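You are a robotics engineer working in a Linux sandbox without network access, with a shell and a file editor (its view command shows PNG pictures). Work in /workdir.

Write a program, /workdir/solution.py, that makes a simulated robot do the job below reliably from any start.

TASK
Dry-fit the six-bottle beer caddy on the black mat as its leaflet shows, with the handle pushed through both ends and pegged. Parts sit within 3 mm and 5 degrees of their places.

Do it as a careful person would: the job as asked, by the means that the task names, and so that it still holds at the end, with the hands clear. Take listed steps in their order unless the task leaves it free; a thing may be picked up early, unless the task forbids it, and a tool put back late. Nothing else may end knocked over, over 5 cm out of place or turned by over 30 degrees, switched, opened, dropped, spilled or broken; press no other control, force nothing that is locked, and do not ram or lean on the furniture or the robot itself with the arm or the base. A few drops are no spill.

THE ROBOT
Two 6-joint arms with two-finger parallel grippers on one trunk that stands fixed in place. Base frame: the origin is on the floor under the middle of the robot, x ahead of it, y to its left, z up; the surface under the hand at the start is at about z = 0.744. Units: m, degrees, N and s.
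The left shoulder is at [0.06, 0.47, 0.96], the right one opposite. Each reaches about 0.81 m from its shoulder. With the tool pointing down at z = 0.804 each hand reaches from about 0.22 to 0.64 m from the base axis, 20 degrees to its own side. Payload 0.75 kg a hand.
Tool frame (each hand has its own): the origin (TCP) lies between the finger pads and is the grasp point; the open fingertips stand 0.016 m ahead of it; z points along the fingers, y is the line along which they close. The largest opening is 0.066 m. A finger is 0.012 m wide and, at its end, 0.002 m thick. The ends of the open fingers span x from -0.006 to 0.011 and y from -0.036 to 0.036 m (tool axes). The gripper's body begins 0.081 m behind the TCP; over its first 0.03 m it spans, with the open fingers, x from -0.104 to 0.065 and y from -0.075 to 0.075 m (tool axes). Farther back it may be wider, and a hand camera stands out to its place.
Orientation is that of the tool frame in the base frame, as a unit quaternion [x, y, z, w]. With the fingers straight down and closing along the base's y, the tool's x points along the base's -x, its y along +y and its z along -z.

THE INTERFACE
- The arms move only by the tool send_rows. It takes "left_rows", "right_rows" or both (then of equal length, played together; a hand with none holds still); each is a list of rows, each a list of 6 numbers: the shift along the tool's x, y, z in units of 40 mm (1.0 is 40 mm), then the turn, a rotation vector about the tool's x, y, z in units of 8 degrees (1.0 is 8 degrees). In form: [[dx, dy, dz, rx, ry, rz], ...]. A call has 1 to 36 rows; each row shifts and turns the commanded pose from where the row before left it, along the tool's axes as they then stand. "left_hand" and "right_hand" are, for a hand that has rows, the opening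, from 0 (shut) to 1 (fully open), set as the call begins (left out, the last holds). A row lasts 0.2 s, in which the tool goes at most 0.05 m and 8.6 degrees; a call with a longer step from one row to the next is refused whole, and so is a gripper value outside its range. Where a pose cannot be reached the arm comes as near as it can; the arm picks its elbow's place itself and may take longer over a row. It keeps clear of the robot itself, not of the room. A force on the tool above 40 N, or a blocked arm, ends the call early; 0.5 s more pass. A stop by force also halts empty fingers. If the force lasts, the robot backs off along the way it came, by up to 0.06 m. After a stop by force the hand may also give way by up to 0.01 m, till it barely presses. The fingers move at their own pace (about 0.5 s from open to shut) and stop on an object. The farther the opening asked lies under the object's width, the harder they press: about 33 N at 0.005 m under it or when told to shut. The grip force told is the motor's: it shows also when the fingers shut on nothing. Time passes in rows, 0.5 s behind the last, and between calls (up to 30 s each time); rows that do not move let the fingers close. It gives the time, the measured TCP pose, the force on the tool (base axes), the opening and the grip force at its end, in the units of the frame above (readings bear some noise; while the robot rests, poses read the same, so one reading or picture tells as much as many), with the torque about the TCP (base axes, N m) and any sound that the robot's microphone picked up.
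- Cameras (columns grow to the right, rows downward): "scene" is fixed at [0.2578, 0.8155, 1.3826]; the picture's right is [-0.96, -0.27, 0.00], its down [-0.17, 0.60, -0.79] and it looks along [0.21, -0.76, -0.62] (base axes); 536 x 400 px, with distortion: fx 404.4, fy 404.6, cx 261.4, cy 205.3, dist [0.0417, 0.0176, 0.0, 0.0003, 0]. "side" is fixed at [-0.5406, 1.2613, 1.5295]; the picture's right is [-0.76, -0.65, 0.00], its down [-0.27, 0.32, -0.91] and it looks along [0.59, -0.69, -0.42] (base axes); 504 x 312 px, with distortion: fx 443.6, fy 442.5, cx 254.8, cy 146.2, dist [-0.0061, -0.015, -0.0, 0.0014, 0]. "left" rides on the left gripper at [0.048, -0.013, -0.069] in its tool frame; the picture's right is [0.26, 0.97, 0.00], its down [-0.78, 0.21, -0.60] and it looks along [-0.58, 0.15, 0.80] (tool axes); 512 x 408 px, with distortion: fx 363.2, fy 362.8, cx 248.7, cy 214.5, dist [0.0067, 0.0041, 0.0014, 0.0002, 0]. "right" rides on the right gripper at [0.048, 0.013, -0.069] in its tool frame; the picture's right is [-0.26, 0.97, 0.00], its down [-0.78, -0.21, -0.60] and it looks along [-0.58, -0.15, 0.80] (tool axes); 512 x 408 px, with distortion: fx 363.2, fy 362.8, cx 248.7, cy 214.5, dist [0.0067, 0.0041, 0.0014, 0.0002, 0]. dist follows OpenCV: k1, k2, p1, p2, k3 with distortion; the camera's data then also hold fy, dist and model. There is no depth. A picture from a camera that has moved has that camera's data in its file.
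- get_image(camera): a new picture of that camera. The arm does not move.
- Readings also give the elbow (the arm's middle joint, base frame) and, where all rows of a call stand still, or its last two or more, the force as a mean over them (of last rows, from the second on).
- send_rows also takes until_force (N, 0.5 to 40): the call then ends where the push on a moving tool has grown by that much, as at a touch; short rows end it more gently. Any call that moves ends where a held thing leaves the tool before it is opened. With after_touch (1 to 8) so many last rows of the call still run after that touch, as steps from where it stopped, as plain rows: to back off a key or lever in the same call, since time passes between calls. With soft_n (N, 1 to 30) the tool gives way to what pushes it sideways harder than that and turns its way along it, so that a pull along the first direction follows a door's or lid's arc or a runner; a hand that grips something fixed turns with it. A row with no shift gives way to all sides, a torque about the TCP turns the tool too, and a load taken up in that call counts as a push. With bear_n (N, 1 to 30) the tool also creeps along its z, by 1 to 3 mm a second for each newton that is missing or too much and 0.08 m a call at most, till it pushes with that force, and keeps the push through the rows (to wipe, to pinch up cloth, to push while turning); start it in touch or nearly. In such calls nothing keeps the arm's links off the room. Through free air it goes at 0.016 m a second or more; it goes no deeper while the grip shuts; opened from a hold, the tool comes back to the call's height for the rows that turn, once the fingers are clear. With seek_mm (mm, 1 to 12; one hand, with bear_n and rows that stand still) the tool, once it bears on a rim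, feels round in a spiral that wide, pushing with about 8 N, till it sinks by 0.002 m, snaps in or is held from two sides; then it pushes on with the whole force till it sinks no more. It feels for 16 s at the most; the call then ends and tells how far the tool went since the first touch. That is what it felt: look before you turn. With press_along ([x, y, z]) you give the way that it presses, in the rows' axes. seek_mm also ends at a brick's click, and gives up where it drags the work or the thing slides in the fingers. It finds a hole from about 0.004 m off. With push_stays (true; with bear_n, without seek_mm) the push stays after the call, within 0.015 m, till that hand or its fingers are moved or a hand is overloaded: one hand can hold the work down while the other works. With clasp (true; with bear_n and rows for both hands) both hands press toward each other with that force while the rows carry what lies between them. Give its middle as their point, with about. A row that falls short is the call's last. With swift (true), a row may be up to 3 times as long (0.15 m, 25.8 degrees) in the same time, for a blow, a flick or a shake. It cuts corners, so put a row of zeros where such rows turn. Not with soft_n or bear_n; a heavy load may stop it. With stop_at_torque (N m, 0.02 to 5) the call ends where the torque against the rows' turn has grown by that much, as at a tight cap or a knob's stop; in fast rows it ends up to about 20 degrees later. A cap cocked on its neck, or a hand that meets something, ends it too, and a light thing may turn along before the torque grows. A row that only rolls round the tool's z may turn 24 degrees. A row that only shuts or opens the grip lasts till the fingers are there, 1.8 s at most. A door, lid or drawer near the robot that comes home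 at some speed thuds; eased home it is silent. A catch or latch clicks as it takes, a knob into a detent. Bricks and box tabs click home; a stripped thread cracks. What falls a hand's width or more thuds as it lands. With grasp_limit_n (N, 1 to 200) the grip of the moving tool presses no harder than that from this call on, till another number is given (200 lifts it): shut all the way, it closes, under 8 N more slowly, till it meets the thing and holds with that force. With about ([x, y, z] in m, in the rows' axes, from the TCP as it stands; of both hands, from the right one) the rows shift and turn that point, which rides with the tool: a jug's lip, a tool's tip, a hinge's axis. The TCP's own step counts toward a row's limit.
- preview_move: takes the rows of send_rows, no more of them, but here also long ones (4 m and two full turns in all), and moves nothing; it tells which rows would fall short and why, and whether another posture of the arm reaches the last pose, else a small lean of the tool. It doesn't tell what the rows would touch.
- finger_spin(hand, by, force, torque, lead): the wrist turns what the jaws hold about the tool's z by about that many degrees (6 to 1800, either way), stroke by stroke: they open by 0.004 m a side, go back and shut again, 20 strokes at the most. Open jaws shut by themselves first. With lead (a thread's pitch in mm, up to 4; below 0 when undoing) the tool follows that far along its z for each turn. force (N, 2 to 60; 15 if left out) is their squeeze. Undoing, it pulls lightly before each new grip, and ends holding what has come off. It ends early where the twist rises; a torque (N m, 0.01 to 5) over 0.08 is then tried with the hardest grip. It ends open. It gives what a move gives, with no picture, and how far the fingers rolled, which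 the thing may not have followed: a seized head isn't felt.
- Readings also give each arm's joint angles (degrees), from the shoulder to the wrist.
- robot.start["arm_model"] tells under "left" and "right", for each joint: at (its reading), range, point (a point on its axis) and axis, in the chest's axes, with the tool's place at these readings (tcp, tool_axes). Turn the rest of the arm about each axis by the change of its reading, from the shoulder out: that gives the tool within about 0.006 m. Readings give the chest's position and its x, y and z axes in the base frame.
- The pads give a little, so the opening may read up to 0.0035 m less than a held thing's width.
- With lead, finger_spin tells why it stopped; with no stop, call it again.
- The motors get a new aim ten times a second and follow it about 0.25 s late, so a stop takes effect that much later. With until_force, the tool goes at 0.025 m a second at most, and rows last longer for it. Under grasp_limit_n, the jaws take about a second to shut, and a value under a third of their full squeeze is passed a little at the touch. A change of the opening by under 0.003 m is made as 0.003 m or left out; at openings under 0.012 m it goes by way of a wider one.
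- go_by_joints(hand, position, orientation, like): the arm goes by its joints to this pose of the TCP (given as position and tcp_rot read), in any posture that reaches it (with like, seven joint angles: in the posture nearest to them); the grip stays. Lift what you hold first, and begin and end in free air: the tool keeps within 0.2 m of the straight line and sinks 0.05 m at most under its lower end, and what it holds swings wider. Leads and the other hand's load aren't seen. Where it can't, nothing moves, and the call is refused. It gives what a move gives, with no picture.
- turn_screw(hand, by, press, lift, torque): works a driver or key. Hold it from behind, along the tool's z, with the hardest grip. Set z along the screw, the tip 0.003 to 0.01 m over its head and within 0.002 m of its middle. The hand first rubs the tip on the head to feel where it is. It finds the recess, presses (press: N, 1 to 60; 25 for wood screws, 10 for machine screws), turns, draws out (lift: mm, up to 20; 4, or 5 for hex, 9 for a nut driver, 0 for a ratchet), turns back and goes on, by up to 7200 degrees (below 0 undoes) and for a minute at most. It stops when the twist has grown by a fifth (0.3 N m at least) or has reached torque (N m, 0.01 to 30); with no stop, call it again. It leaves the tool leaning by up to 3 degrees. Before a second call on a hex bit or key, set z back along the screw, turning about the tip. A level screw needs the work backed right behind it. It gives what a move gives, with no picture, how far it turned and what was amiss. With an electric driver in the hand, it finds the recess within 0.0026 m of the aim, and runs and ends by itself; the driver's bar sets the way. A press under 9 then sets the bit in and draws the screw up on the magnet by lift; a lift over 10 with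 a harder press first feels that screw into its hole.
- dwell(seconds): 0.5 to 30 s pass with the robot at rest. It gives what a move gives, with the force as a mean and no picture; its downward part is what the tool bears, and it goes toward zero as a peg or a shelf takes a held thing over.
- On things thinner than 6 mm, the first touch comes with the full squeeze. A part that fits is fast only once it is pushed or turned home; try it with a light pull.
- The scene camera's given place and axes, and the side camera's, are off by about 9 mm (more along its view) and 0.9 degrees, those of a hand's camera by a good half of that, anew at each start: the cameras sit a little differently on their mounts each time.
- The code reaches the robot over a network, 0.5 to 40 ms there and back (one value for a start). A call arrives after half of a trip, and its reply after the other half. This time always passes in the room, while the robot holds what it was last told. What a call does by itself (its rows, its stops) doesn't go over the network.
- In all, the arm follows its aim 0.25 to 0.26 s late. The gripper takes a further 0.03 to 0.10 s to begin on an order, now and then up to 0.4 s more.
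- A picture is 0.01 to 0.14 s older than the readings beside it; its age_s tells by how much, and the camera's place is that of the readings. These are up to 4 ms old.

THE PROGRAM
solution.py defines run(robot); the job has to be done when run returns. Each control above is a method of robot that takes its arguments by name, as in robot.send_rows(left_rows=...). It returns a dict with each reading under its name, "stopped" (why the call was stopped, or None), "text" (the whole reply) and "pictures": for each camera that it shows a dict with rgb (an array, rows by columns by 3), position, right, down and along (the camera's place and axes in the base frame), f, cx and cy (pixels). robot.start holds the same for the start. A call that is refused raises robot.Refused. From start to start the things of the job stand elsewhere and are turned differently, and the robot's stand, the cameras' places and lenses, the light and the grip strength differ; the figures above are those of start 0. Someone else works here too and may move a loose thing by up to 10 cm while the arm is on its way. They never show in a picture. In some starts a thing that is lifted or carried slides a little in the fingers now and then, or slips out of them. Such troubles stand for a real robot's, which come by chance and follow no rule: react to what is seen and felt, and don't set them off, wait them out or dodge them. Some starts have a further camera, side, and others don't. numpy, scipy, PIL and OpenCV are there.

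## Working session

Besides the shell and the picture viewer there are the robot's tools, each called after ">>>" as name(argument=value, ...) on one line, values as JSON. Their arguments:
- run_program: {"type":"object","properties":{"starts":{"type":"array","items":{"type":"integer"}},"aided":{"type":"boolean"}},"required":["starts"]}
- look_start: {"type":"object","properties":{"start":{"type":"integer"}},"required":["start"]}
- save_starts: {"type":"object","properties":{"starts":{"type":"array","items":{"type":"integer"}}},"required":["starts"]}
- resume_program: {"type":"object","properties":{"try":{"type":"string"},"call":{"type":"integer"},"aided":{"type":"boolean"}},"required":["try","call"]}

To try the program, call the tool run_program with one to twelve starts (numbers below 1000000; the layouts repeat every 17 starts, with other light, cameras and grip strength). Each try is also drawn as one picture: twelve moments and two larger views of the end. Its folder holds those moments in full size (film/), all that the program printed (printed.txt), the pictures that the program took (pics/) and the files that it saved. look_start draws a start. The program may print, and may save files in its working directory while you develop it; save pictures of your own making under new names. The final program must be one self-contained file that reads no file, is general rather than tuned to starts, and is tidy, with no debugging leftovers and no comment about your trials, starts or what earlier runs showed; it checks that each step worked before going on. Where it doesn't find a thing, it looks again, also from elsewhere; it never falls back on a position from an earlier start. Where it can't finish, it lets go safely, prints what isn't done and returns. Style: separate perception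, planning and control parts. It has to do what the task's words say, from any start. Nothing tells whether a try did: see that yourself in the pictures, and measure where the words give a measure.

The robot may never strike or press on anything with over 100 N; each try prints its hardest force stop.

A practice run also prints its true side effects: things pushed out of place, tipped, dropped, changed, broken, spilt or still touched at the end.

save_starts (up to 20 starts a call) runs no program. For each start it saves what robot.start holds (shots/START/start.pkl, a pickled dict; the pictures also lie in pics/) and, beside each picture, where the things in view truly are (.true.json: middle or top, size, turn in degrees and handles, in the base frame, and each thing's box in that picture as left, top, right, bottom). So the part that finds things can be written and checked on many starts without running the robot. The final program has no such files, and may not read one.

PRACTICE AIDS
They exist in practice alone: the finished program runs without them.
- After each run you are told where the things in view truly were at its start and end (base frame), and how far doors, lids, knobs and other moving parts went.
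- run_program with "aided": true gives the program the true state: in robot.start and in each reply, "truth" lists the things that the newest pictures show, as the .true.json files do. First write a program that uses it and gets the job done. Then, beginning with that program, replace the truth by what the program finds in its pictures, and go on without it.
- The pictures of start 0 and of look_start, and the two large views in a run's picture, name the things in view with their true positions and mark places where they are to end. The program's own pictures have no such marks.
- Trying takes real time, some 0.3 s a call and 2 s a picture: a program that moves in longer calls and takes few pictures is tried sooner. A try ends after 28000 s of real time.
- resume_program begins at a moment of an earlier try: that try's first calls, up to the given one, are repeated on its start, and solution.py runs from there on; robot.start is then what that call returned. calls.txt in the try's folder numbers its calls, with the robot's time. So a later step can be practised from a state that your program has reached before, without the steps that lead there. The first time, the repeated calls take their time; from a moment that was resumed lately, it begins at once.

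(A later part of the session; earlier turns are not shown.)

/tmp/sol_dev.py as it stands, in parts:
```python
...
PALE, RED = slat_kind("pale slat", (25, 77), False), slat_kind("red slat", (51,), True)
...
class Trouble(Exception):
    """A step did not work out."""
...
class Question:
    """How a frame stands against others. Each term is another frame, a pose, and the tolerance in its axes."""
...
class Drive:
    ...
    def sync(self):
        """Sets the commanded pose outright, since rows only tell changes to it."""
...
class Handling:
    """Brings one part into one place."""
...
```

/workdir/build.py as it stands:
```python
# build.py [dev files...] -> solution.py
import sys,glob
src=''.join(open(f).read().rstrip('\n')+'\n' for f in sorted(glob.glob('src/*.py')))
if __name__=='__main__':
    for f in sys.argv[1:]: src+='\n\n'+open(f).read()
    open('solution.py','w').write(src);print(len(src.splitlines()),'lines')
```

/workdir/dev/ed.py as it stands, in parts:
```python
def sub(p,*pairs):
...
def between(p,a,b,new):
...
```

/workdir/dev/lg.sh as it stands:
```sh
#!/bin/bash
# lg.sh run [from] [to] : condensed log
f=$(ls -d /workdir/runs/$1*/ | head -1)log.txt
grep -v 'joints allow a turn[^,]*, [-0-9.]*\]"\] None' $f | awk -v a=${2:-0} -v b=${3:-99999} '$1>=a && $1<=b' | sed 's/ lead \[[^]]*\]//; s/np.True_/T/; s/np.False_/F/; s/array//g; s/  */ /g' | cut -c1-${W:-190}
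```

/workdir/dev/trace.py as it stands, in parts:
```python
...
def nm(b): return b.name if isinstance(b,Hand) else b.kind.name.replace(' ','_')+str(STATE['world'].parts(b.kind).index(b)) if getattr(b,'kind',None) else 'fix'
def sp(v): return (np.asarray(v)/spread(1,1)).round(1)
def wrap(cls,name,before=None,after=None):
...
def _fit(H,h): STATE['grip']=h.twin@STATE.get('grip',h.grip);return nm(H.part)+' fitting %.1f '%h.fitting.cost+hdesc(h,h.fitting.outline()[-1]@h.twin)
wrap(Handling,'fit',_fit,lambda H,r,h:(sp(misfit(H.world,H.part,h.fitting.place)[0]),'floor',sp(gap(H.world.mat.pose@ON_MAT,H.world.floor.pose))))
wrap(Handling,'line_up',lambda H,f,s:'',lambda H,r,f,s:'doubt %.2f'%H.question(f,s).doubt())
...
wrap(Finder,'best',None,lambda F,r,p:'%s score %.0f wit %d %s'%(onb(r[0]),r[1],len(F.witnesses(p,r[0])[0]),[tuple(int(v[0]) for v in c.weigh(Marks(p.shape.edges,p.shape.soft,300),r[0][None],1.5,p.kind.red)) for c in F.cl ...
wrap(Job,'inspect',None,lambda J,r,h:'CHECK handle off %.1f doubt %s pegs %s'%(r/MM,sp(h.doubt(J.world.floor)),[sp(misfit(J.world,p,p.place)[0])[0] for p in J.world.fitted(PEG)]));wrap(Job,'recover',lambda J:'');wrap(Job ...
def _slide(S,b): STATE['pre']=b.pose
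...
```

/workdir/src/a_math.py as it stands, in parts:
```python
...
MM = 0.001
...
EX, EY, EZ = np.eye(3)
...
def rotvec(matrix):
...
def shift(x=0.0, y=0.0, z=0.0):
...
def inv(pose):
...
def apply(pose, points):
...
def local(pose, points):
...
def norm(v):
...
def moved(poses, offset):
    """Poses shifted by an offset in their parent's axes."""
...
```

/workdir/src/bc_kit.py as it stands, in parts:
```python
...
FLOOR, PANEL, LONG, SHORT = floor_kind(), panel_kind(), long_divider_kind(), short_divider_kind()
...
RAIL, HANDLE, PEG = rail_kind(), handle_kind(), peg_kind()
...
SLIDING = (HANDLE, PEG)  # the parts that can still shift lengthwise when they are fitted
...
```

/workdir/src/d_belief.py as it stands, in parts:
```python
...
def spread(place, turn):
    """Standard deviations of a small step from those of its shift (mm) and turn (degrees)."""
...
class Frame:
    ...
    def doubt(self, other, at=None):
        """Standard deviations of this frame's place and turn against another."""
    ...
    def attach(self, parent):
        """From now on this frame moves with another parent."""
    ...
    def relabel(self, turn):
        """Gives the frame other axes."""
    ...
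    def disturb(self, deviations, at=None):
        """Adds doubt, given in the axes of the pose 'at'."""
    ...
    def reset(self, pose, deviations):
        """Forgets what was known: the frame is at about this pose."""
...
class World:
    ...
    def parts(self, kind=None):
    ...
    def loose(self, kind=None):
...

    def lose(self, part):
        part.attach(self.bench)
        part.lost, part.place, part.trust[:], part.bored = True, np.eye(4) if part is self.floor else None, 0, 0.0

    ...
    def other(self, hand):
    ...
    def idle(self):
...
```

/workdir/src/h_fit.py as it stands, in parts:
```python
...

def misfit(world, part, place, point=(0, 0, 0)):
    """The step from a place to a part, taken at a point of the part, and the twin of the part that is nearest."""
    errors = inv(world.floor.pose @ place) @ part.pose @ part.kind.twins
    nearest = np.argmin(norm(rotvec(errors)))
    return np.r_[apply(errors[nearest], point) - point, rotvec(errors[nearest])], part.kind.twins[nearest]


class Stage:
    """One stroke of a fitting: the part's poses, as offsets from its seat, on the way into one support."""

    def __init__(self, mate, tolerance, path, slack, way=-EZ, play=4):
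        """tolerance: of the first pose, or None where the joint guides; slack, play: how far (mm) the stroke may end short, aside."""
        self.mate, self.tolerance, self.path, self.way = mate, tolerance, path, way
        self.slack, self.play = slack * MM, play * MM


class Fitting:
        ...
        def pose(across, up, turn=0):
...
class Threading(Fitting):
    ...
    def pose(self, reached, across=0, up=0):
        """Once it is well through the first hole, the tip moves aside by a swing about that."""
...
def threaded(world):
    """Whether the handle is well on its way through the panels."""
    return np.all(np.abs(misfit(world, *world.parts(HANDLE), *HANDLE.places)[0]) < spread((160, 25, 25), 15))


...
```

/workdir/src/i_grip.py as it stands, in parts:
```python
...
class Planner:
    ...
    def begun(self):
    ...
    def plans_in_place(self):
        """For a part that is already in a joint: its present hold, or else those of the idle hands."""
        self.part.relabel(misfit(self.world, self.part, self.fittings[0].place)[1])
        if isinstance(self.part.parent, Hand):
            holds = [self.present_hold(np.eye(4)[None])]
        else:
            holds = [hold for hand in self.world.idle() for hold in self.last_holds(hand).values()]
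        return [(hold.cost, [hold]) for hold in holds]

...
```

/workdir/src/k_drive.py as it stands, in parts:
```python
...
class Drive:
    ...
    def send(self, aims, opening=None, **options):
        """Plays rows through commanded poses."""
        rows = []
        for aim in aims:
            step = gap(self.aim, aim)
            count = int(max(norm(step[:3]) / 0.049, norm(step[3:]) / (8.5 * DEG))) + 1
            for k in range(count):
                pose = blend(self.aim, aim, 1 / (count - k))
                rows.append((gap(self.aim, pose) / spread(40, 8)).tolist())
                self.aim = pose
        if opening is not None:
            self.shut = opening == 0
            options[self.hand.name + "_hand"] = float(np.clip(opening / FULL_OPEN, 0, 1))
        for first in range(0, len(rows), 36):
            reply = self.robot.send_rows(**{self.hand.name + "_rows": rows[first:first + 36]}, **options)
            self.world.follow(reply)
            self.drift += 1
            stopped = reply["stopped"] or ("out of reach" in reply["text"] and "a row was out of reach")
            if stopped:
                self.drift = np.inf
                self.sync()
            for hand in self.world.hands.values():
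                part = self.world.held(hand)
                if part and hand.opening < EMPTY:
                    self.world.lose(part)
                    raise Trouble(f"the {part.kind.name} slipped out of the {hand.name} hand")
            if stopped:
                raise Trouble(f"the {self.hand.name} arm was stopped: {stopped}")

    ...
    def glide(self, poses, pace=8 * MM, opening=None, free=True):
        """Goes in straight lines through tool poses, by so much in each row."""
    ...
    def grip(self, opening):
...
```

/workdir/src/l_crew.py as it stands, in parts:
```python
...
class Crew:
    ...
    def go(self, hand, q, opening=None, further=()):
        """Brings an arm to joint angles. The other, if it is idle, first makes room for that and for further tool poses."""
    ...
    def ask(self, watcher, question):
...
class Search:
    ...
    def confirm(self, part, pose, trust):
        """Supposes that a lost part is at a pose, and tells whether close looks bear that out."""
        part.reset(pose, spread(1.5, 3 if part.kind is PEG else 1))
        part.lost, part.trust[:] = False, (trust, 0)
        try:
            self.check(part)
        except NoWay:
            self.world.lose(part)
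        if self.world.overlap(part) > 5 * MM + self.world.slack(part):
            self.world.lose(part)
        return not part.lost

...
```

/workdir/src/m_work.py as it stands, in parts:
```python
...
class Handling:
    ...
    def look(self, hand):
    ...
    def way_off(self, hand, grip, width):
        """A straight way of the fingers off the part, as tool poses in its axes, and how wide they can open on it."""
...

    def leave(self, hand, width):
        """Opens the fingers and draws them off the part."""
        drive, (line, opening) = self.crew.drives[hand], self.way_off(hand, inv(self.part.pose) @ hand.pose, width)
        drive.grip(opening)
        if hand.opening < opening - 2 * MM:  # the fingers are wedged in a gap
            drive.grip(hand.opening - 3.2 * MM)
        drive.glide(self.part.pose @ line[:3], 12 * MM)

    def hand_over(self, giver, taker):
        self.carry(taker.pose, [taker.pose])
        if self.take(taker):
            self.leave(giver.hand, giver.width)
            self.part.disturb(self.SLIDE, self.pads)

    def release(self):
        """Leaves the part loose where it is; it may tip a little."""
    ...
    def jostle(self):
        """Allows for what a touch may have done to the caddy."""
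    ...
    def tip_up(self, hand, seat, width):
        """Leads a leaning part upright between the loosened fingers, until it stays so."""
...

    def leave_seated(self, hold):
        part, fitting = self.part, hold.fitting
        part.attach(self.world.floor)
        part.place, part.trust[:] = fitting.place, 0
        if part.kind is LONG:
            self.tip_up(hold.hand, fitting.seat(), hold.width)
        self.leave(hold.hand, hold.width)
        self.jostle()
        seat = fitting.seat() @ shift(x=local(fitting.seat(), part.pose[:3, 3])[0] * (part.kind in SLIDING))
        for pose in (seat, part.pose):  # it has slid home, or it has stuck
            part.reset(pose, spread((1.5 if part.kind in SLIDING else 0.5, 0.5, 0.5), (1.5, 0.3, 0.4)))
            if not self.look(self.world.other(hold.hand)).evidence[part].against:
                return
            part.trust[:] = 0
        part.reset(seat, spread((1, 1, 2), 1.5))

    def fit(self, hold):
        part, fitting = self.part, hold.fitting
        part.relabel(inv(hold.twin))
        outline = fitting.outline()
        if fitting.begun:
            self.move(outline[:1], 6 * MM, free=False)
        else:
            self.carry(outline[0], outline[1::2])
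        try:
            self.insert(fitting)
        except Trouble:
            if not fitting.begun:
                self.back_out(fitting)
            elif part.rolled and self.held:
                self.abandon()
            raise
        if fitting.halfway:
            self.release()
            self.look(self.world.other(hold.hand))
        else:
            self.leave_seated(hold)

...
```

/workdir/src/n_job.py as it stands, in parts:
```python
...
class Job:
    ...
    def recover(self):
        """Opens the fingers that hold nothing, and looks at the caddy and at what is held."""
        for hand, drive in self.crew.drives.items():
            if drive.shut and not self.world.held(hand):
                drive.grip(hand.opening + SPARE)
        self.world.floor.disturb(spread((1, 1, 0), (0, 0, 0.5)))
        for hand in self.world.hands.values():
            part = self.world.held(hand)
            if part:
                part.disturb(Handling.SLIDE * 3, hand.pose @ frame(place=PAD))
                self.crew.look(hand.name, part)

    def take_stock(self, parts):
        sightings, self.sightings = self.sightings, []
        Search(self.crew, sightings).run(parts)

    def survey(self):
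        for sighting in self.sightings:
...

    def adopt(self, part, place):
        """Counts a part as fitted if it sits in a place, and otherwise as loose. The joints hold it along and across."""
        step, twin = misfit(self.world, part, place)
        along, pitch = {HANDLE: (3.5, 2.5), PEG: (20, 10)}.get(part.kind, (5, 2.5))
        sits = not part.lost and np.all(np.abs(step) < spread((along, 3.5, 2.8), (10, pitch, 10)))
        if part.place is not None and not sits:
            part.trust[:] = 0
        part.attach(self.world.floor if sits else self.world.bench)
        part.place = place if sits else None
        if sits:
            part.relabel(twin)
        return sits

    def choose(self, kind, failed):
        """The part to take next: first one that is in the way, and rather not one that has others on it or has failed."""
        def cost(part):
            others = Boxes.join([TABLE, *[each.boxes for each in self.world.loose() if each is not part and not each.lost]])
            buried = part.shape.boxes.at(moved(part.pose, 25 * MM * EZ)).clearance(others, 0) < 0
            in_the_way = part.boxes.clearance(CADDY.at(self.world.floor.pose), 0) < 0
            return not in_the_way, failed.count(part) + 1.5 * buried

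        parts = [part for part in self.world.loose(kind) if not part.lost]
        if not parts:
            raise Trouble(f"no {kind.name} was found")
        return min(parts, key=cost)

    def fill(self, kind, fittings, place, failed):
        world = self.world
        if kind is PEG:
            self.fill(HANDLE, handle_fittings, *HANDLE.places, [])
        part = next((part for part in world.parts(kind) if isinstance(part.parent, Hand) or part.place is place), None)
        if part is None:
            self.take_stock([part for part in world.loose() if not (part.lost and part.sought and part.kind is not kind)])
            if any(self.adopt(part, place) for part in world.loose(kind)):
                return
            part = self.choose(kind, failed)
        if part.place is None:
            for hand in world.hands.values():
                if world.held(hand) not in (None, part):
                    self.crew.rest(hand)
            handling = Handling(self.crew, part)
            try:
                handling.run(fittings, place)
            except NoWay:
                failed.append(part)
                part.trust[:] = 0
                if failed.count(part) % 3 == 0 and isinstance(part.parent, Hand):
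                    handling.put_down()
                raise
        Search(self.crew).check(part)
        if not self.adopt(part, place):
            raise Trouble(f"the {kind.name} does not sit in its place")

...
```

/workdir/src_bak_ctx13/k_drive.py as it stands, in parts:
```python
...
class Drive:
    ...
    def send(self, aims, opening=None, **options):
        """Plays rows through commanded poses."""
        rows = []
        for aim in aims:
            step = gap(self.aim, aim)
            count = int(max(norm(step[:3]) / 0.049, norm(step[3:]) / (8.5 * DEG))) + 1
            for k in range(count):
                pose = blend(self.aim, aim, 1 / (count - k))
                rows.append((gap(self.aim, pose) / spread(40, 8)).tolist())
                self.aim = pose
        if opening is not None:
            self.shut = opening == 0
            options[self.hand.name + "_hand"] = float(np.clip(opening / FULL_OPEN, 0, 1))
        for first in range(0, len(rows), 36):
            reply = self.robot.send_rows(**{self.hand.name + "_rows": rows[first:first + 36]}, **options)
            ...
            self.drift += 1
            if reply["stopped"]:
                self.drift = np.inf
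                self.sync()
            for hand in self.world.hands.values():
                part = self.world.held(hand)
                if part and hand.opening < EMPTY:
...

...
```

```bash
cd /workdir && cat > /tmp/e.py <<'E'
exec(open('/workdir/dev/ed.py').read())
between('src/h_fit.py','def misfit(','class Stage','')
sub('src/h_fit.py','misfit(world, *world.parts','world.misfit(*world.parts')
sub('src/i_grip.py','misfit(self.world, self.part,','self.world.misfit(self.part,')
sub('src/d_belief.py','''    def lose(self, part):
''','''    def vacant(self, kind):
        return [place for place in kind.places if not any(part.place is place for part in self.parts(kind))]

    def misfit(self, part, place, point=(0, 0, 0)):
        """The step from a place to a part, taken at a point of the part, and the twin of the part that is nearest."""
        errors = inv(self.floor.pose @ place) @ part.pose @ part.kind.twins
        nearest = np.argmin(norm(rotvec(errors)))
        return np.r_[apply(errors[nearest], point) - point, rotvec(errors[nearest])], part.kind.twins[nearest]

    def adopt(self, part, place):
        """Counts a part as fitted if it sits in a place, and otherwise as loose. The joints hold it along and across."""
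        step, twin = self.misfit(part, place)
        along, pitch = {HANDLE: (3.5, 2.5), PEG: (20, 10)}.get(part.kind, (5, 2.5))
        sits = not part.lost and np.all(np.abs(step) < spread((along, 3.5, 2.8), (10, pitch, 10)))
        if part.place is not None and not sits:
            part.trust[:] = 0
        part.attach(self.floor if sits else self.bench)
        part.place = place if sits else None
        if sits:
            part.relabel(twin)
        return sits

    def lose(self, part):
''')
between('src/n_job.py','    def adopt(','    def choose(','')
sub('src/n_job.py','misfit(self.world, ','self.world.misfit(','if not self.adopt(part, place)','if not world.adopt(part, place)')
between('src/n_job.py','        part = next((part for part in world.parts(kind) if isinstance','        if part.place is None:\n            for hand','''        if not self.begun(kind, place):
            self.take_stock([part for part in world.loose() if not (part.lost and part.sought and part.kind is not kind)])
            for part in world.loose(kind):
                world.adopt(part, place)
        part = self.begun(kind, place) or self.choose(kind, failed)
''')
sub('src/n_job.py','''    def choose(self''','''    def begun(self, kind, place):
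        """The part that is in a place already, or in a hand."""
        return next((part for part in self.world.parts(kind) if isinstance(part.parent, Hand) or part.place is place), None)

    def choose(self''',
'''                self.crew.look(hand.name, part)

''','''                self.crew.look(hand.name, part)
        for hand in self.world.idle():
            question = Question(self.world, self.world.floor, (self.world.mat, self.world.floor.pose, spread(2, 0.7)))
            if question.doubt() > 2:
                self.crew.ask(hand, question)

''')
sub('src/l_crew.py','''        part.lost, part.trust[:] = False, (trust, 0)
        try:''','''        part.lost, part.trust[:] = False, (trust, 0)
        for place in self.world.vacant(part.kind):
            if part.may_slide and self.world.adopt(part, place):  # there the joints tell how it lies along its length
                break
        try:''')
sub('src/k_drive.py','''            if stopped:
                self.drift = np.inf
''','''            if reply["stopped"]:
                self.world.floor.disturb(spread((6, 6, 0), (0, 0, 2.5)))
            if stopped:
                self.drift = np.inf
''')
between('src/m_work.py','    def leave(self','    def hand_over','''    def leave(self, hand, width):
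        """Opens the fingers and draws them off the part. If they are wedged in a gap, they are first lifted out of that."""
        drive, (line, opening) = self.crew.drives[hand], self.way_off(hand, inv(self.part.pose) @ hand.pose, width)
        start = hand.pose
        for again in (True, True, True, True, False):
            drive.grip(opening)
            if hand.opening > opening - 2 * MM:
                break
            drive.grip(hand.opening - 3.2 * MM)
            if self.held or not again:
                break
            drive.glide([moved(hand.pose, 4 * MM * EZ)], 2 * MM, free=False)
        drive.glide(moved(self.part.pose @ line[:3], max(hand.pose[2, 3] - start[2, 3], 0) * EZ), 12 * MM)

''')
between('src/m_work.py','    def leave_seated','    def fit(self','''    def leave_seated(self, hold):
        part, fitting = self.part, hold.fitting
        part.attach(self.world.floor)
        part.place, part.trust[:] = fitting.place, 0
        try:
            if part.kind is LONG:
                self.tip_up(hold.hand, fitting.seat(), hold.width)
            self.leave(hold.hand, hold.width)
        finally:
            self.see_seated(fitting, self.world.other(hold.hand))

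    def see_seated(self, fitting, watcher):
        """Looks whether the part has slid home or has stuck where it was let go."""
        part, last = self.part, self.part.value
        self.jostle()
        seat = inv(self.world.floor.pose) @ fitting.seat()
        seat = seat @ shift(x=local(seat, last[:3, 3])[0] * (part.kind in SLIDING))
        for value in (seat, last):
            part.reset(self.world.floor.pose @ value, spread((1.5 if part.kind in SLIDING else 0.5, 0.5, 0.5), (1.5, 0.3, 0.4)))
            if not self.look(watcher).evidence[part].against:
                return
            part.trust[:] = 0
        part.reset(self.world.floor.pose @ seat, spread((1, 1, 2), 1.5))

''')
sub('dev/trace.py','misfit(H.world,H.part','H.world.misfit(H.part','misfit(J.world,p,p.place)','J.world.misfit(p,p.place)',
"wrap(Job,'adopt',None,lambda J,r,p,pl:(nm(p),r,sp(misfit(J.world,p,pl)[0])) if norm(misfit(J.world,p,pl)[0][:3])<.1 else None)","wrap(World,'adopt',None,lambda W,r,p,pl:(nm(p),r,sp(W.misfit(p,pl)[0])) if norm(W.misfit(p,pl)[0][:3])<.1 else None)")
E
python3 /tmp/e.py && grep -n "misfit" src/*.py dev/*.py | cut -c1-150; grep -n "def moved" -A6 src/a_math.py; cat src/bc_kit.py | sed -n 1,133p | grep -n "places\|class Kind" 
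```

```text
src/d_belief.py:311:    def misfit(self, part, place, point=(0, 0, 0)):
src/d_belief.py:319:        step, twin = self.misfit(part, place)
src/h_fit.py:242:    return np.all(np.abs(world.misfit(*world.parts(HANDLE), *HANDLE.places)[0]) < spread((160, 25, 25), 15))
src/h_fit.py:247:        return [SecondHole(world, place, world.misfit(*world.parts(HANDLE), place)[0][0] / MM)]
src/i_grip.py:239:        self.part.relabel(self.world.misfit(self.part, self.fittings[0].place)[1])
src/n_job.py:134:        return abs(self.world.misfit(handle, *HANDLE.places)[0][0])
src/n_job.py:162:            distance, angle = norm(self.world.misfit(part, part.place, part.shape.middle)[0].reshape(2, 3))
dev/t_along.py:6:    a0=misfit(W,H,HANDLE.places[0])[0][0]/MM;d0=H.doubt(W.floor)[0]/MM
dev/t_along.py:7:    S.absorb();a1=misfit(W,H,HANDLE.places[0])[0][0]/MM
dev/t_tip.py:13:    print(f[-8:-4],name[0],'tip to face %.1f across %.1f up %.1f'%(-6-end*t[0],t[1],t[2]),'| hole1 in handle',r0[1:].round(1),'| lean'
dev/trace.py:63:wrap(Handling,'fit',_fit,lambda H,r,h:(sp(H.world.misfit(H.part,h.fitting.place)[0]),'floor',sp(gap(H.world.mat.pose@ON_MAT,H.world.fl
dev/trace.py:73:wrap(Job,'inspect',None,lambda J,r,h:'CHECK handle off %.1f doubt %s pegs %s'%(r/MM,sp(h.doubt(J.world.floor)),[sp(J.world.misfit(p,p.
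113:def moved(poses, offset):
114-    """Poses shifted by an offset in their parent's axes."""
115-    return frame(place=offset) @ poses
116-
117-
118-def grid(*values):
119-    """Every combination of the values, as one flat array for each."""
12:class Kind:
13:    """One sort of part: its solid, the turns that leave it unchanged, and its places in the floor's axes."""
15:    def __init__(self, name, shape, twins, places, red=False):
16:        self.name, self.shape, self.twins, self.places, self.red = name, shape, np.array(twins), places, red
```

```bash
cd /workdir && cat > dev/inj1.py <<'E'
_leave=Handling.leave;_once=[]
def _bad(H,hand,width):
    if H.part.kind is PALE and H.part.place is not None and not _once:
        _once.append(1);d=H.crew.drives[hand]
        d.glide([moved(hand.pose,np.array([-6,-20,2])*MM)],4*MM,free=False);d.grip(14*MM);d.glide([moved(hand.pose,np.array([0,-15,25])*MM)],4*MM,free=False)
        d.drift=np.inf;d.sync();H.world.floor.disturb(spread((6,6,0),(0,0,2.5)));raise Trouble('injected stop')
    return _leave(H,hand,width)
Handling.leave=_bad
E
echo "dict(until=10,run='047_start171',call=345)" > dev/cfg; python3 build.py dev/trace.py dev/inj1.py dev/ex6.py
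```

```text
3627 lines
```

>>> resume_program(try="047_start171", call=345)

```text
start 171: the program ran to its end; ended at 816 s after 119 calls; force stops 0; side effects: none; picture: runs/051_start171/film.png
truly, at the start (base frame, m): caddy floor middle [0.552, -0.002, 0.751], turned -90.0 degrees; end panel middle [0.505, -0.332, 0.874], turned 0.0 degrees; pale slat middle [0.419, 0.395, 0.763], turned 0.0 degrees; red slat middle [0.419, 0.226, 0.763], turned 0.0 degrees; pale slat middle [0.419, 0.311, 0.763], turned 0.0 degrees; top rail middle [0.354, -0.009, 0.757], turned -90.0 degrees; short divider middle [0.505, -0.207, 0.781], turned 0.0 degrees; handle peg middle [0.552, 0.271, 0.77], turned 124.0 degrees; end panel middle [0.505, -0.396, 0.874], turned 0.0 degrees; pale slat middle [0.419, 0.353, 0.763], turned 0.0 degrees; red slat middle [0.419, 0.185, 0.763], turned 0.0 degrees; pale slat middle [0.647, 0.291, 0.753], turned -90.0 degrees; top rail middle [0.412, -0.002, 0.757], turned -90.0 degrees; short divider middle [0.505, -0.267, 0.781], turned 0.0 degrees; handle peg middle [0.576, 0.362, 0.77], turned -61.0 degrees; long divider middle [0.335, -0.293, 0.786], turned -90.0 degrees
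truly, at the end (base frame, m): caddy floor middle [0.549, -0.006, 0.751], turned -95.0 degrees; end panel middle [0.54, -0.117, 0.872], turned -5.0 degrees; pale slat middle [0.419, 0.395, 0.763], turned 0.0 degrees; red slat middle [0.419, 0.226, 0.763], turned 0.0 degrees; pale slat middle [0.473, 0.001, 0.785], turned 85.0 degrees; top rail middle [0.354, -0.009, 0.757], turned -90.0 degrees; short divider middle [0.547, -0.042, 0.795], turned -5.0 degrees; handle peg middle [0.552, 0.271, 0.77], turned 124.0 degrees; end panel middle [0.558, 0.106, 0.872], turned 175.0 degrees; pale slat middle [0.419, 0.353, 0.763], turned 0.0 degrees; red slat middle [0.625, -0.011, 0.811], turned 85.0 degrees; pale slat middle [0.625, -0.012, 0.785], turned -95.0 degrees; top rail middle [0.412, -0.002, 0.757], turned -90.0 degrees; short divider middle [0.552, 0.03, 0.795], turned -5.0 degrees; handle peg middle [0.576, 0.362, 0.77], turned -61.0 degrees; long divider middle [0.549, -0.005, 0.792], turned -95.0 degrees
Trouble: injected stop
Not done: one red slat is not fitted; one pale slat is not fitted; one pale slat is not fitted; one top rail is not fitted; one top rail is not fitted; one handle is not fitted; one peg is not fitted; one peg is not fitted
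calls 464 wait 110 total 339
```

```bash
cd /workdir && W=200 dev/lg.sh 051_start171 345 470 | grep -A22 "stroke -> True" | grep -v "travel\|promise" | head -90
```

```text
 374 234 stroke -> True
 375 236 glide -> right err [-3.9 7.8 -1.4] 0.9 F [25. 11. -8.] w 5.0
 376 237 grip -> right F [23. 6. -7.] w 14.0
 377 237 glide -> right err [-2. 0.7 -6.7] 0.9 F [14. 4. -6.] w 14.0
 379 238 look -> left floor0 116/0.65 end_panel1 867/0.57 pale_slat0 104/0.63
 379 238 fit TROUBLE injected stop
 379 238 recover 
 379 238 adopt -> ('pale_slat0', T, ([-2.3, -0.3, 1. , -0.4, 0.7, 0.5]))
 379 238 CHECKPOINT 8 pale slat 379
 379 241 plan -> [('left', 2.1)]
 379 241 take pale_slat1 left c[0. 0. 7.] tilt 23 head 178 q[ 20. 39. 90. 7. 73. -163.] cost 2.1
 381 245 look -> left red_slat0 358/0.57 red_slat1 769/0.68 pale_slat1 681/0.73 pale_slat2 580/0.78 pale_slat3 304/0.77
 382 245 glide -> left err [0.4 0.4 1.4] 0.1 F [2. 0. 3.] w 19.8
 383 247 look -> left red_slat1 95/0.69 pale_slat1 955/0.59 pale_slat2 310/0.73
 384 247 glide -> left err [-0.6 0.1 0.5] 0.3 F [ 2. -1. 4.] w 19.8
 384 247 settle [ 0.7 0.1 0.3 -0.3 -0.1 0.1]
 384 247 settle -> [ 0.7 0.1 0.3 -0.3 -0.1 0.1]
 385 247 take -> [-0.8 0. -0.2 0. 0. -0. ]
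 386 248 glide -> left err [-1.5 0.2 0.3] 0.2 F [ 1. -0. -8.] w 10.8
 386 248 plan -> [('left', 4.7)]
 386 248 fit pale_slat1 fitting 1.5 left c[-1. -0. 7.] tilt 22 head -95 q[ 43. 58. 45. 19. 65. -58.] cost 4.7
--
 396 266 stroke -> True
 396 266 stroke 
 397 267 glide -> left err [ 0.5 -0.2 -0.6] 0.3 F [-1. 2. 4.] w 10.8
 398 268 glide -> left err [1.2 0.1 0.2] 0.5 F [-1. 1. 4.] w 10.8
 399 269 glide -> left err [ 1.2 1.4 -2.7] 0.4 F [ 15. -13. -5.] w 10.8
 400 270 look -> right end_panel0 810/0.69 end_panel1 141/0.58 long_divider0 73/0.57 short_divider0 83/0.63 short_divider1 73/0.44 pale_slat1 235/0.78 | inhand [-0.4 -0. -1.1 1. 0.2 -0.2]
 400 270 remainder -> -2.0 of 4.0 astray 2.4 off [ 1.6 1.1 -2.4 -0.6 -0.2 0.3]
 400 270 stroke -> True
 401 271 grip -> left F [ 15. -13. -4.] w 39.8
 402 271 glide -> left err [-2.2 0.5 -7.1] 1.0 F [ 20. -19. -3.] w 39.8
 403 272 regain -> ('long_divider0', False)
 403 272 look -> right floor0 116/0.16 end_panel0 802/0.69 end_panel1 256/0.52 long_divider0 212/0.29! short_divider0 83/0.65 short_divider1 141/0.58 pale_slat0 117/0.53 pale_slat1 283/0.81
 403 272 fit -> (([-2.7, 0.1, 0.5, 0.4, 0. , -0. ]), 'floor', ([ 3. , -3.6, 0.6, 0.2, 0. , -5.1]))
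 403 272 adopt -> ('pale_slat1', T, ([-2.7, 0.1, 0.5, 0.4, 0. , -0. ]))
 403 272 CHECKPOINT 9 red slat 403
 403 273 plan -> [('left', 0.5), ('right', 13.9)]
 403 273 take red_slat0 left c[0. 0. 7.] tilt 7 head 1 q[40. 34. 97. -7. 44. 45.] cost 0.5
 405 276 look -> left floor0 702/0.64 end_panel1 292/0.45 red_slat0 773/0.76 red_slat1 871/0.69 pale_slat0 100/0.30 pale_slat1 122/0.01! pale_slat3 62/0.57 top_rail0 207/0.64 peg1 178/0.53
 406 277 glide -> left err [ 0.1 0.8 -1.6] 0.4 F [0. 0. 5.] w 20.5
 407 278 look -> left red_slat0 1129/0.55 red_slat1 784/0.53 top_rail0 171/0.71
 408 278 glide -> left err [-0.1 -0.3 -0.2] 0.2 F [ 0. -1. 4.] w 20.5
 408 278 settle [-0.1 0.4 -0.1 -0.2 -0.1 0.1]
 408 278 settle -> [-0.1 0.4 -0.1 -0.2 -0.1 0.1]
 409 279 take -> [ 0.1 -0. 0.5 0. 0. -0. ]
 410 279 glide -> left err [ 0.2 -0.8 -1.7] 0.3 F [ 1. -1. -10.] w 11.0
 410 280 plan -> [('left', 0.0), ('right', 13.9)]
 412 284 take red_slat0 right c[-118. 0. 13.] tilt 34 head 61 q[61. 8. 83. 0. 56. 11.] cost 13.9
--
 452 329 stroke -> True
 453 330 grip -> right F [-2. -0. 1.] w 10.1
 454 331 grip -> right F [-6. -3. 2.] w 6.7
 455 332 glide -> right err [-0. -0.4 -4. ] 0.7 F [14. 3. -7.] w 6.7
 456 334 grip -> right F [ 7. 2. -6.] w 9.5
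 457 335 grip -> right F [ 8. 3. -5.] w 6.1
 458 335 glide -> right err [-0.4 -0.2 -4.4] 0.4 F [22. 6. -9.] w 6.1
 459 335 grip -> right F [ 21. 6. -10.] w 14.2
 460 336 glide -> right err [-0.3 1. -4.5] 0.4 F [21. 4. -9.] w 14.2
 461 337 look -> left floor0 574/0.66 end_panel1 803/0.60 red_slat0 131/0.57 pale_slat0 72/0.48
 461 337 fit -> (([-1.8, -0.7, 1.2, -0.1, 0.2, 0.4]), 'floor', ([ 3.6, -3. , 0.6, 0.2, 0. , -4.9]))
 461 337 adopt -> ('red_slat0', T, ([-1.8, -0.7, 1.2, -0.1, 0.2, 0.4]))
 464 339 END floor0 [ 3.6 -3. 0.6 0.2 0. -4.9] trust [3. 3.]
 464 339 END end_panel0 [ 0.2 -0.5 0.6 0.1 -0.3 -0.1] trust [3. 3.]
 464 339 END end_panel1 [-0.5 0.1 0.7 -0. -0. 0.1] trust [3. 3.]
 464 339 END long_divider0 [ 0. 0.8 0.6 0.6 -0.1 -0.1] trust [3. 1.53]
 464 339 END short_divider0 [ 0.5 -0.8 0.3 -0.6 0.1 -0.5] trust [3. 3.]
 464 339 END short_divider1 [-0.1 0.1 0.6 0.1 0. 0.2] trust [3. 3.]
 464 339 END red_slat0 [-1.8 -0.7 1.2 -0.1 0.2 0.4] trust [1.4 2.05]
 464 339 END pale_slat0 [ 0.3 -0.5 0.3 -0.1 0.1 -0.1] trust [3. 3.]
 464 339 END pale_slat1 [-1.8 0. 0.6 1.3 0.1 0.1] trust [ 3. -0.95]
```

```bash
cd /workdir && echo "dict()" > dev/cfg; python3 build.py dev/trace.py dev/ex6.py
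```

```text
3617 lines
```

>>> run_program(starts=[179,181,182,183,184,185])

```text
start 179: the program ran to its end; ended at 1574 s after 939 calls; force stops 0; side effects: none; picture: runs/052_start179/film.png
truly, at the start (base frame, m): caddy floor middle [0.552, -0.002, 0.751], turned -90.0 degrees; end panel middle [0.505, -0.332, 0.874], turned 0.0 degrees; pale slat middle [0.419, 0.395, 0.763], turned 0.0 degrees; red slat middle [0.419, 0.226, 0.763], turned 0.0 degrees; pale slat middle [0.419, 0.311, 0.763], turned 0.0 degrees; top rail middle [0.35, -0.002, 0.757], turned -90.0 degrees; short divider middle [0.505, -0.207, 0.781], turned 0.0 degrees; handle peg middle [0.584, 0.298, 0.772], turned 129.0 degrees; end panel middle [0.505, -0.396, 0.874], turned 0.0 degrees; pale slat middle [0.419, 0.353, 0.763], turned 0.0 degrees; red slat middle [0.481, 0.159, 0.754], turned 180.0 degrees; pale slat middle [0.419, 0.269, 0.763], turned 0.0 degrees; top rail middle [0.412, -0.002, 0.757], turned -90.0 degrees; short divider middle [0.505, -0.267, 0.781], turned 0.0 degrees; handle peg middle [0.265, 0.201, 0.766], turned -52.0 degrees; long divider middle [0.335, -0.293, 0.786], turned -90.0 degrees
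truly, at the end (base frame, m): caddy floor middle [0.55, -0.004, 0.751], turned -94.0 degrees; end panel middle [0.543, -0.116, 0.872], turned -4.0 degrees; pale slat middle [0.474, 0.001, 0.837], turned 86.0 degrees; red slat middle [0.474, 0.001, 0.811], turned 86.0 degrees; pale slat middle [0.474, 0.001, 0.785], turned 86.0 degrees; top rail middle [0.466, 0.002, 0.855], turned -94.0 degrees; short divider middle [0.549, -0.039, 0.795], turned -4.0 degrees; handle peg middle [0.558, 0.123, 0.984], turned 142.0 degrees; end panel middle [0.558, 0.108, 0.872], turned 176.0 degrees; pale slat middle [0.626, -0.009, 0.837], turned 86.0 degrees; red slat middle [0.626, -0.009, 0.811], turned -94.0 degrees; pale slat middle [0.626, -0.009, 0.785], turned -94.0 degrees; top rail middle [0.634, -0.009, 0.855], turned -94.0 degrees; short divider middle [0.553, 0.032, 0.795], turned -4.0 degrees; handle peg middle [0.543, -0.13, 0.984], turned -70.0 degrees; long divider middle [0.551, -0.004, 0.792], turned 86.0 degrees
Trouble: the end panel does not go in
Trouble: the end panel does not go in
Trouble: the pale slat slipped out of the left hand
Trouble: the pale slat has shifted too far in the fingers
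Trouble: the red slat slipped out of the left hand
The caddy is assembled.
calls 939 wait 675 total 1010

start 181: the program ran to its end; ended at 585 s after 260 calls; force stops 0; side effects: none; picture: runs/052_start181/film.png
truly, at the start (base frame, m): caddy floor middle [0.552, -0.102, 0.751], turned -90.0 degrees; end panel middle [0.505, -0.432, 0.874], turned 0.0 degrees; pale slat middle [0.419, 0.295, 0.763], turned 0.0 degrees; red slat middle [0.419, 0.127, 0.763], turned 0.0 degrees; pale slat middle [0.419, 0.211, 0.763], turned 0.0 degrees; top rail middle [0.35, -0.102, 0.757], turned -90.0 degrees; short divider middle [0.505, -0.307, 0.781], turned 0.0 degrees; handle peg middle [0.6, 0.2, 0.77], turned -99.0 degrees; end panel middle [0.505, -0.496, 0.874], turned 0.0 degrees; pale slat middle [0.419, 0.253, 0.763], turned 0.0 degrees; red slat middle [0.419, 0.085, 0.763], turned 0.0 degrees; pale slat middle [0.419, 0.169, 0.763], turned 0.0 degrees; top rail middle [0.409, -0.102, 0.757], turned -93.0 degrees; short divider middle [0.505, -0.367, 0.781], turned 0.0 degrees; handle peg middle [0.477, 0.065, 0.765], turned -130.0 degrees; long divider middle [0.335, -0.393, 0.786], turned -90.0 degrees
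truly, at the end (base frame, m): caddy floor middle [0.552, -0.103, 0.751], turned -93.0 degrees; end panel middle [0.545, -0.215, 0.872], turned -3.0 degrees; pale slat middle [0.419, 0.295, 0.763], turned 0.0 degrees; red slat middle [0.419, 0.127, 0.763], turned 0.0 degrees; pale slat middle [0.419, 0.211, 0.763], turned 0.0 degrees; top rail middle [0.35, -0.102, 0.757], turned -90.0 degrees; short divider middle [0.505, -0.307, 0.781], turned 0.0 degrees; handle peg middle [0.6, 0.2, 0.77], turned -99.0 degrees; end panel middle [0.558, 0.009, 0.872], turned 177.0 degrees; pale slat middle [0.419, 0.253, 0.763], turned 0.0 degrees; red slat middle [0.419, 0.085, 0.763], turned 0.0 degrees; pale slat middle [0.419, 0.169, 0.763], turned 0.0 degrees; top rail middle [0.409, -0.102, 0.757], turned -93.0 degrees; short divider middle [0.505, -0.367, 0.781], turned 0.0 degrees; handle peg middle [0.477, 0.065, 0.765], turned -130.0 degrees; long divider middle [0.552, -0.103, 0.792], turned 87.0 degrees
Trouble: no free way was found
Trouble: no free way was found
Trouble: no free way was found
Trouble: no free way was found
Trouble: no free way was found
Trouble: the short divider cannot be looked at
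Trouble: no free way was found
Trouble: no free way was found
Trouble: no free way was found
Trouble: no free way was found
Trouble: no free way was found
Trouble: no free way was found
Trouble: no free way was found
Trouble: no free way was found
Trouble: no free way was found
Trouble: the short divider cannot be looked at
Trouble: no free way was found
Giving up: too many tries have failed
Trouble: no free way was found
Trouble: no free way was found
Trouble: no free way was found
Trouble: no free way was found
Trouble: no free way was found
Trouble: no free way was found
Trouble: no free way was found
Trouble: no free way was found
Trouble: no free way was found
Trouble: no free way was found
Trouble: no free way was found
Trouble: no free way was found
Trouble: no free way was found
Trouble: no free way was found
Not done: one short divider is not fitted; one short divider is not fitted; one red slat is not fitted; one red slat is not fitted; one pale slat is not fitted; one pale slat is not fitted; one pale slat is not fitted; one pale slat is not fitted; one top rail is not fitted; one top rail is not fitted; one handle is not fitted; one peg is not fitted; one peg is not fitted
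calls 260 wait 216 total 460

start 182: the program ran to its end; ended at 1300 s after 692 calls; force stops 0; side effects: none; picture: runs/052_start182/film.png
truly, at the start (base frame, m): caddy floor middle [0.546, -0.005, 0.751], turned -93.0 degrees; end panel middle [0.505, -0.332, 0.874], turned 0.0 degrees; pale slat middle [0.419, 0.395, 0.763], turned 0.0 degrees; red slat middle [0.419, 0.227, 0.763], turned 0.0 degrees; pale slat middle [0.381, 0.438, 0.753], turned 171.0 degrees; top rail middle [0.35, -0.002, 0.757], turned -90.0 degrees; short divider middle [0.505, -0.207, 0.781], turned 0.0 degrees; handle peg middle [0.543, 0.305, 0.77], turned 56.0 degrees; end panel middle [0.505, -0.395, 0.874], turned 0.0 degrees; pale slat middle [0.419, 0.353, 0.763], turned 0.0 degrees; red slat middle [0.419, 0.185, 0.763], turned 0.0 degrees; pale slat middle [0.419, 0.269, 0.763], turned 0.0 degrees; top rail middle [0.403, 0.003, 0.757], turned -90.0 degrees; short divider middle [0.505, -0.267, 0.781], turned 0.0 degrees; handle peg middle [0.661, 0.193, 0.766], turned 89.0 degrees; long divider middle [0.335, -0.292, 0.786], turned -90.0 degrees
truly, at the end (base frame, m): caddy floor middle [0.552, -0.002, 0.751], turned -94.0 degrees; end panel middle [0.545, -0.113, 0.872], turned -4.0 degrees; pale slat middle [0.476, 0.004, 0.837], turned 86.0 degrees; red slat middle [0.476, 0.004, 0.811], turned 86.0 degrees; pale slat middle [0.476, 0.004, 0.785], turned 86.0 degrees; top rail middle [0.467, 0.004, 0.855], turned -94.0 degrees; short divider middle [0.549, -0.037, 0.795], turned -4.0 degrees; handle peg middle [0.543, -0.129, 0.984], turned -32.0 degrees; end panel middle [0.559, 0.11, 0.872], turned 176.0 degrees; pale slat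 middle [0.628, -0.006, 0.837], turned 86.0 degrees; red slat middle [0.628, -0.006, 0.811], turned 86.0 degrees; pale slat middle [0.628, -0.007, 0.785], turned 86.0 degrees; top rail middle [0.636, -0.007, 0.855], turned -93.0 degrees; short divider middle [0.554, 0.035, 0.795], turned -3.0 degrees; handle peg middle [0.561, 0.124, 0.984], turned 121.0 degrees; long divider middle [0.552, -0.001, 0.792], turned -94.0 degrees
Trouble: the pale slat slipped out of the left hand
The caddy is assembled.
calls 692 wait 563 total 892

start 183: the program ran to its end; ended at 1428 s after 806 calls; force stops 0; side effects: none; picture: runs/052_start183/film.png
truly, at the start (base frame, m): caddy floor middle [0.547, -0.004, 0.751], turned -94.0 degrees; end panel middle [0.505, -0.332, 0.874], turned 0.0 degrees; pale slat middle [0.539, 0.438, 0.748], turned -17.0 degrees; red slat middle [0.417, 0.227, 0.763], turned 0.0 degrees; pale slat middle [0.419, 0.311, 0.763], turned 0.0 degrees; top rail middle [0.35, -0.002, 0.757], turned -90.0 degrees; short divider middle [0.505, -0.207, 0.781], turned 0.0 degrees; handle peg middle [0.58, 0.33, 0.77], turned -52.0 degrees; end panel middle [0.505, -0.396, 0.874], turned 0.0 degrees; pale slat middle [0.419, 0.353, 0.763], turned 0.0 degrees; red slat middle [0.419, 0.185, 0.763], turned 0.0 degrees; pale slat middle [0.419, 0.269, 0.763], turned 0.0 degrees; top rail middle [0.402, 0.003, 0.757], turned -88.0 degrees; short divider middle [0.505, -0.267, 0.781], turned 0.0 degrees; handle peg middle [0.59, 0.212, 0.772], turned -90.0 degrees; long divider middle [0.335, -0.293, 0.786], turned -90.0 degrees
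truly, at the end (base frame, m): caddy floor middle [0.552, -0.002, 0.751], turned -94.0 degrees; end panel middle [0.545, -0.114, 0.872], turned -4.0 degrees; pale slat middle [0.476, 0.002, 0.837], turned 86.0 degrees; red slat middle [0.476, 0.002, 0.811], turned 86.0 degrees; pale slat middle [0.476, 0.003, 0.785], turned 86.0 degrees; top rail middle [0.468, 0.004, 0.856], turned -93.0 degrees; short divider middle [0.55, -0.038, 0.795], turned -4.0 degrees; handle peg middle [0.545, -0.128, 0.985], turned 153.0 degrees; end panel middle [0.559, 0.11, 0.872], turned 176.0 degrees; pale slat middle [0.628, -0.007, 0.837], turned 86.0 degrees; red slat middle [0.628, -0.007, 0.811], turned 86.0 degrees; pale slat middle [0.628, -0.007, 0.785], turned 86.0 degrees; top rail middle [0.636, -0.007, 0.856], turned -94.0 degrees; short divider middle [0.554, 0.034, 0.795], turned -3.0 degrees; handle peg middle [0.559, 0.126, 0.985], turned -83.0 degrees; long divider middle [0.552, -0.003, 0.792], turned 86.0 degrees
Trouble: the end panel does not go in
Trouble: the handle is not where it was
Trouble: the handle has shifted
Trouble: the handle has shifted
Trouble: the handle has shifted
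Trouble: the handle has shifted
The caddy is assembled.
calls 806 wait 629 total 999

start 184: the program ran to its end; ended at 1401 s after 791 calls; force stops 0; side effects: none; picture: runs/052_start184/film.png
truly, at the start (base frame, m): caddy floor middle [0.552, 0.098, 0.751], turned -90.0 degrees; end panel middle [0.505, -0.232, 0.874], turned 0.0 degrees; pale slat middle [0.48, 0.547, 0.748], turned -155.0 degrees; red slat middle [0.419, 0.326, 0.763], turned 0.0 degrees; pale slat middle [0.419, 0.411, 0.763], turned 0.0 degrees; top rail middle [0.35, 0.098, 0.757], turned -90.0 degrees; short divider middle [0.505, -0.107, 0.781], turned 0.0 degrees; handle peg middle [0.408, 0.254, 0.766], turned -37.0 degrees; end panel middle [0.505, -0.296, 0.874], turned 0.0 degrees; pale slat middle [0.419, 0.452, 0.763], turned 0.0 degrees; red slat middle [0.419, 0.285, 0.763], turned 0.0 degrees; pale slat middle [0.419, 0.369, 0.763], turned 0.0 degrees; top rail middle [0.412, 0.098, 0.757], turned -90.0 degrees; short divider middle [0.505, -0.167, 0.781], turned 0.0 degrees; handle peg middle [0.331, 0.527, 0.766], turned 52.0 degrees; long divider middle [0.335, -0.193, 0.786], turned -90.0 degrees
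truly, at the end (base frame, m): caddy floor middle [0.547, 0.098, 0.751], turned -88.0 degrees; end panel middle [0.551, -0.015, 0.872], turned 2.0 degrees; pale slat middle [0.471, 0.094, 0.837], turned 92.0 degrees; red slat middle [0.471, 0.094, 0.811], turned -88.0 degrees; pale slat middle [0.471, 0.095, 0.785], turned -88.0 degrees; top rail middle [0.462, 0.094, 0.855], turned -88.0 degrees; short divider middle [0.549, 0.061, 0.795], turned -178.0 degrees; handle peg middle [0.551, -0.03, 0.984], turned 11.0 degrees; end panel middle [0.542, 0.209, 0.872], turned -178.0 degrees; pale slat middle [0.622, 0.1, 0.837], turned 92.0 degrees; red slat middle [0.622, 0.1, 0.811], turned -88.0 degrees; pale slat middle [0.622, 0.101, 0.785], turned -88.0 degrees; top rail middle [0.631, 0.101, 0.855], turned -88.0 degrees; short divider middle [0.546, 0.133, 0.795], turned -178.0 degrees; handle peg middle [0.542, 0.224, 0.984], turned -164.0 degrees; long divider middle [0.547, 0.097, 0.792], turned 92.0 degrees
The caddy is assembled.
calls 791 wait 632 total 950

start 185: the program ran to its end; ended at 1205 s after 690 calls; force stops 0; side effects: none; picture: runs/052_start185/film.png
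truly, at the start (base frame, m): caddy floor middle [0.552, -0.002, 0.751], turned -90.0 degrees; end panel middle [0.505, -0.332, 0.874], turned 0.0 degrees; pale slat middle [0.475, 0.446, 0.748], turned 17.0 degrees; red slat middle [0.419, 0.226, 0.763], turned 0.0 degrees; pale slat middle [0.419, 0.311, 0.763], turned 0.0 degrees; top rail middle [0.35, -0.002, 0.757], turned -90.0 degrees; short divider middle [0.505, -0.207, 0.781], turned 0.0 degrees; handle peg middle [0.34, 0.15, 0.766], turned -91.0 degrees; end panel middle [0.505, -0.396, 0.874], turned 0.0 degrees; pale slat middle [0.419, 0.353, 0.763], turned 0.0 degrees; red slat middle [0.419, 0.185, 0.763], turned 0.0 degrees; pale slat middle [0.419, 0.269, 0.763], turned 0.0 degrees; top rail middle [0.412, -0.002, 0.757], turned -90.0 degrees; short divider middle [0.505, -0.267, 0.781], turned 0.0 degrees; handle peg middle [0.665, 0.269, 0.766], turned 9.0 degrees; long divider middle [0.335, -0.293, 0.786], turned -90.0 degrees
truly, at the end (base frame, m): caddy floor middle [0.552, -0.001, 0.751], turned -94.0 degrees; end panel middle [0.544, -0.113, 0.872], turned -4.0 degrees; pale slat middle [0.476, 0.005, 0.837], turned -94.0 degrees; red slat middle [0.476, 0.005, 0.811], turned 86.0 degrees; pale slat middle [0.476, 0.004, 0.785], turned 86.0 degrees; top rail middle [0.467, 0.005, 0.856], turned -94.0 degrees; short divider middle [0.55, -0.037, 0.795], turned -4.0 degrees; handle peg middle [0.543, -0.128, 0.985], turned -97.0 degrees; end panel middle [0.559, 0.111, 0.872], turned 176.0 degrees; pale slat middle [0.627, -0.005, 0.837], turned -94.0 degrees; red slat middle [0.628, -0.005, 0.811], turned 86.0 degrees; pale slat middle [0.627, -0.006, 0.785], turned 86.0 degrees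; top rail middle [0.636, -0.007, 0.856], turned -94.0 degrees; short divider middle [0.554, 0.035, 0.795], turned -3.0 degrees; handle peg middle [0.56, 0.126, 0.984], turned 3.0 degrees; long divider middle [0.552, 0.0, 0.792], turned 86.0 degrees
The caddy is assembled.
calls 690 wait 573 total 845
```

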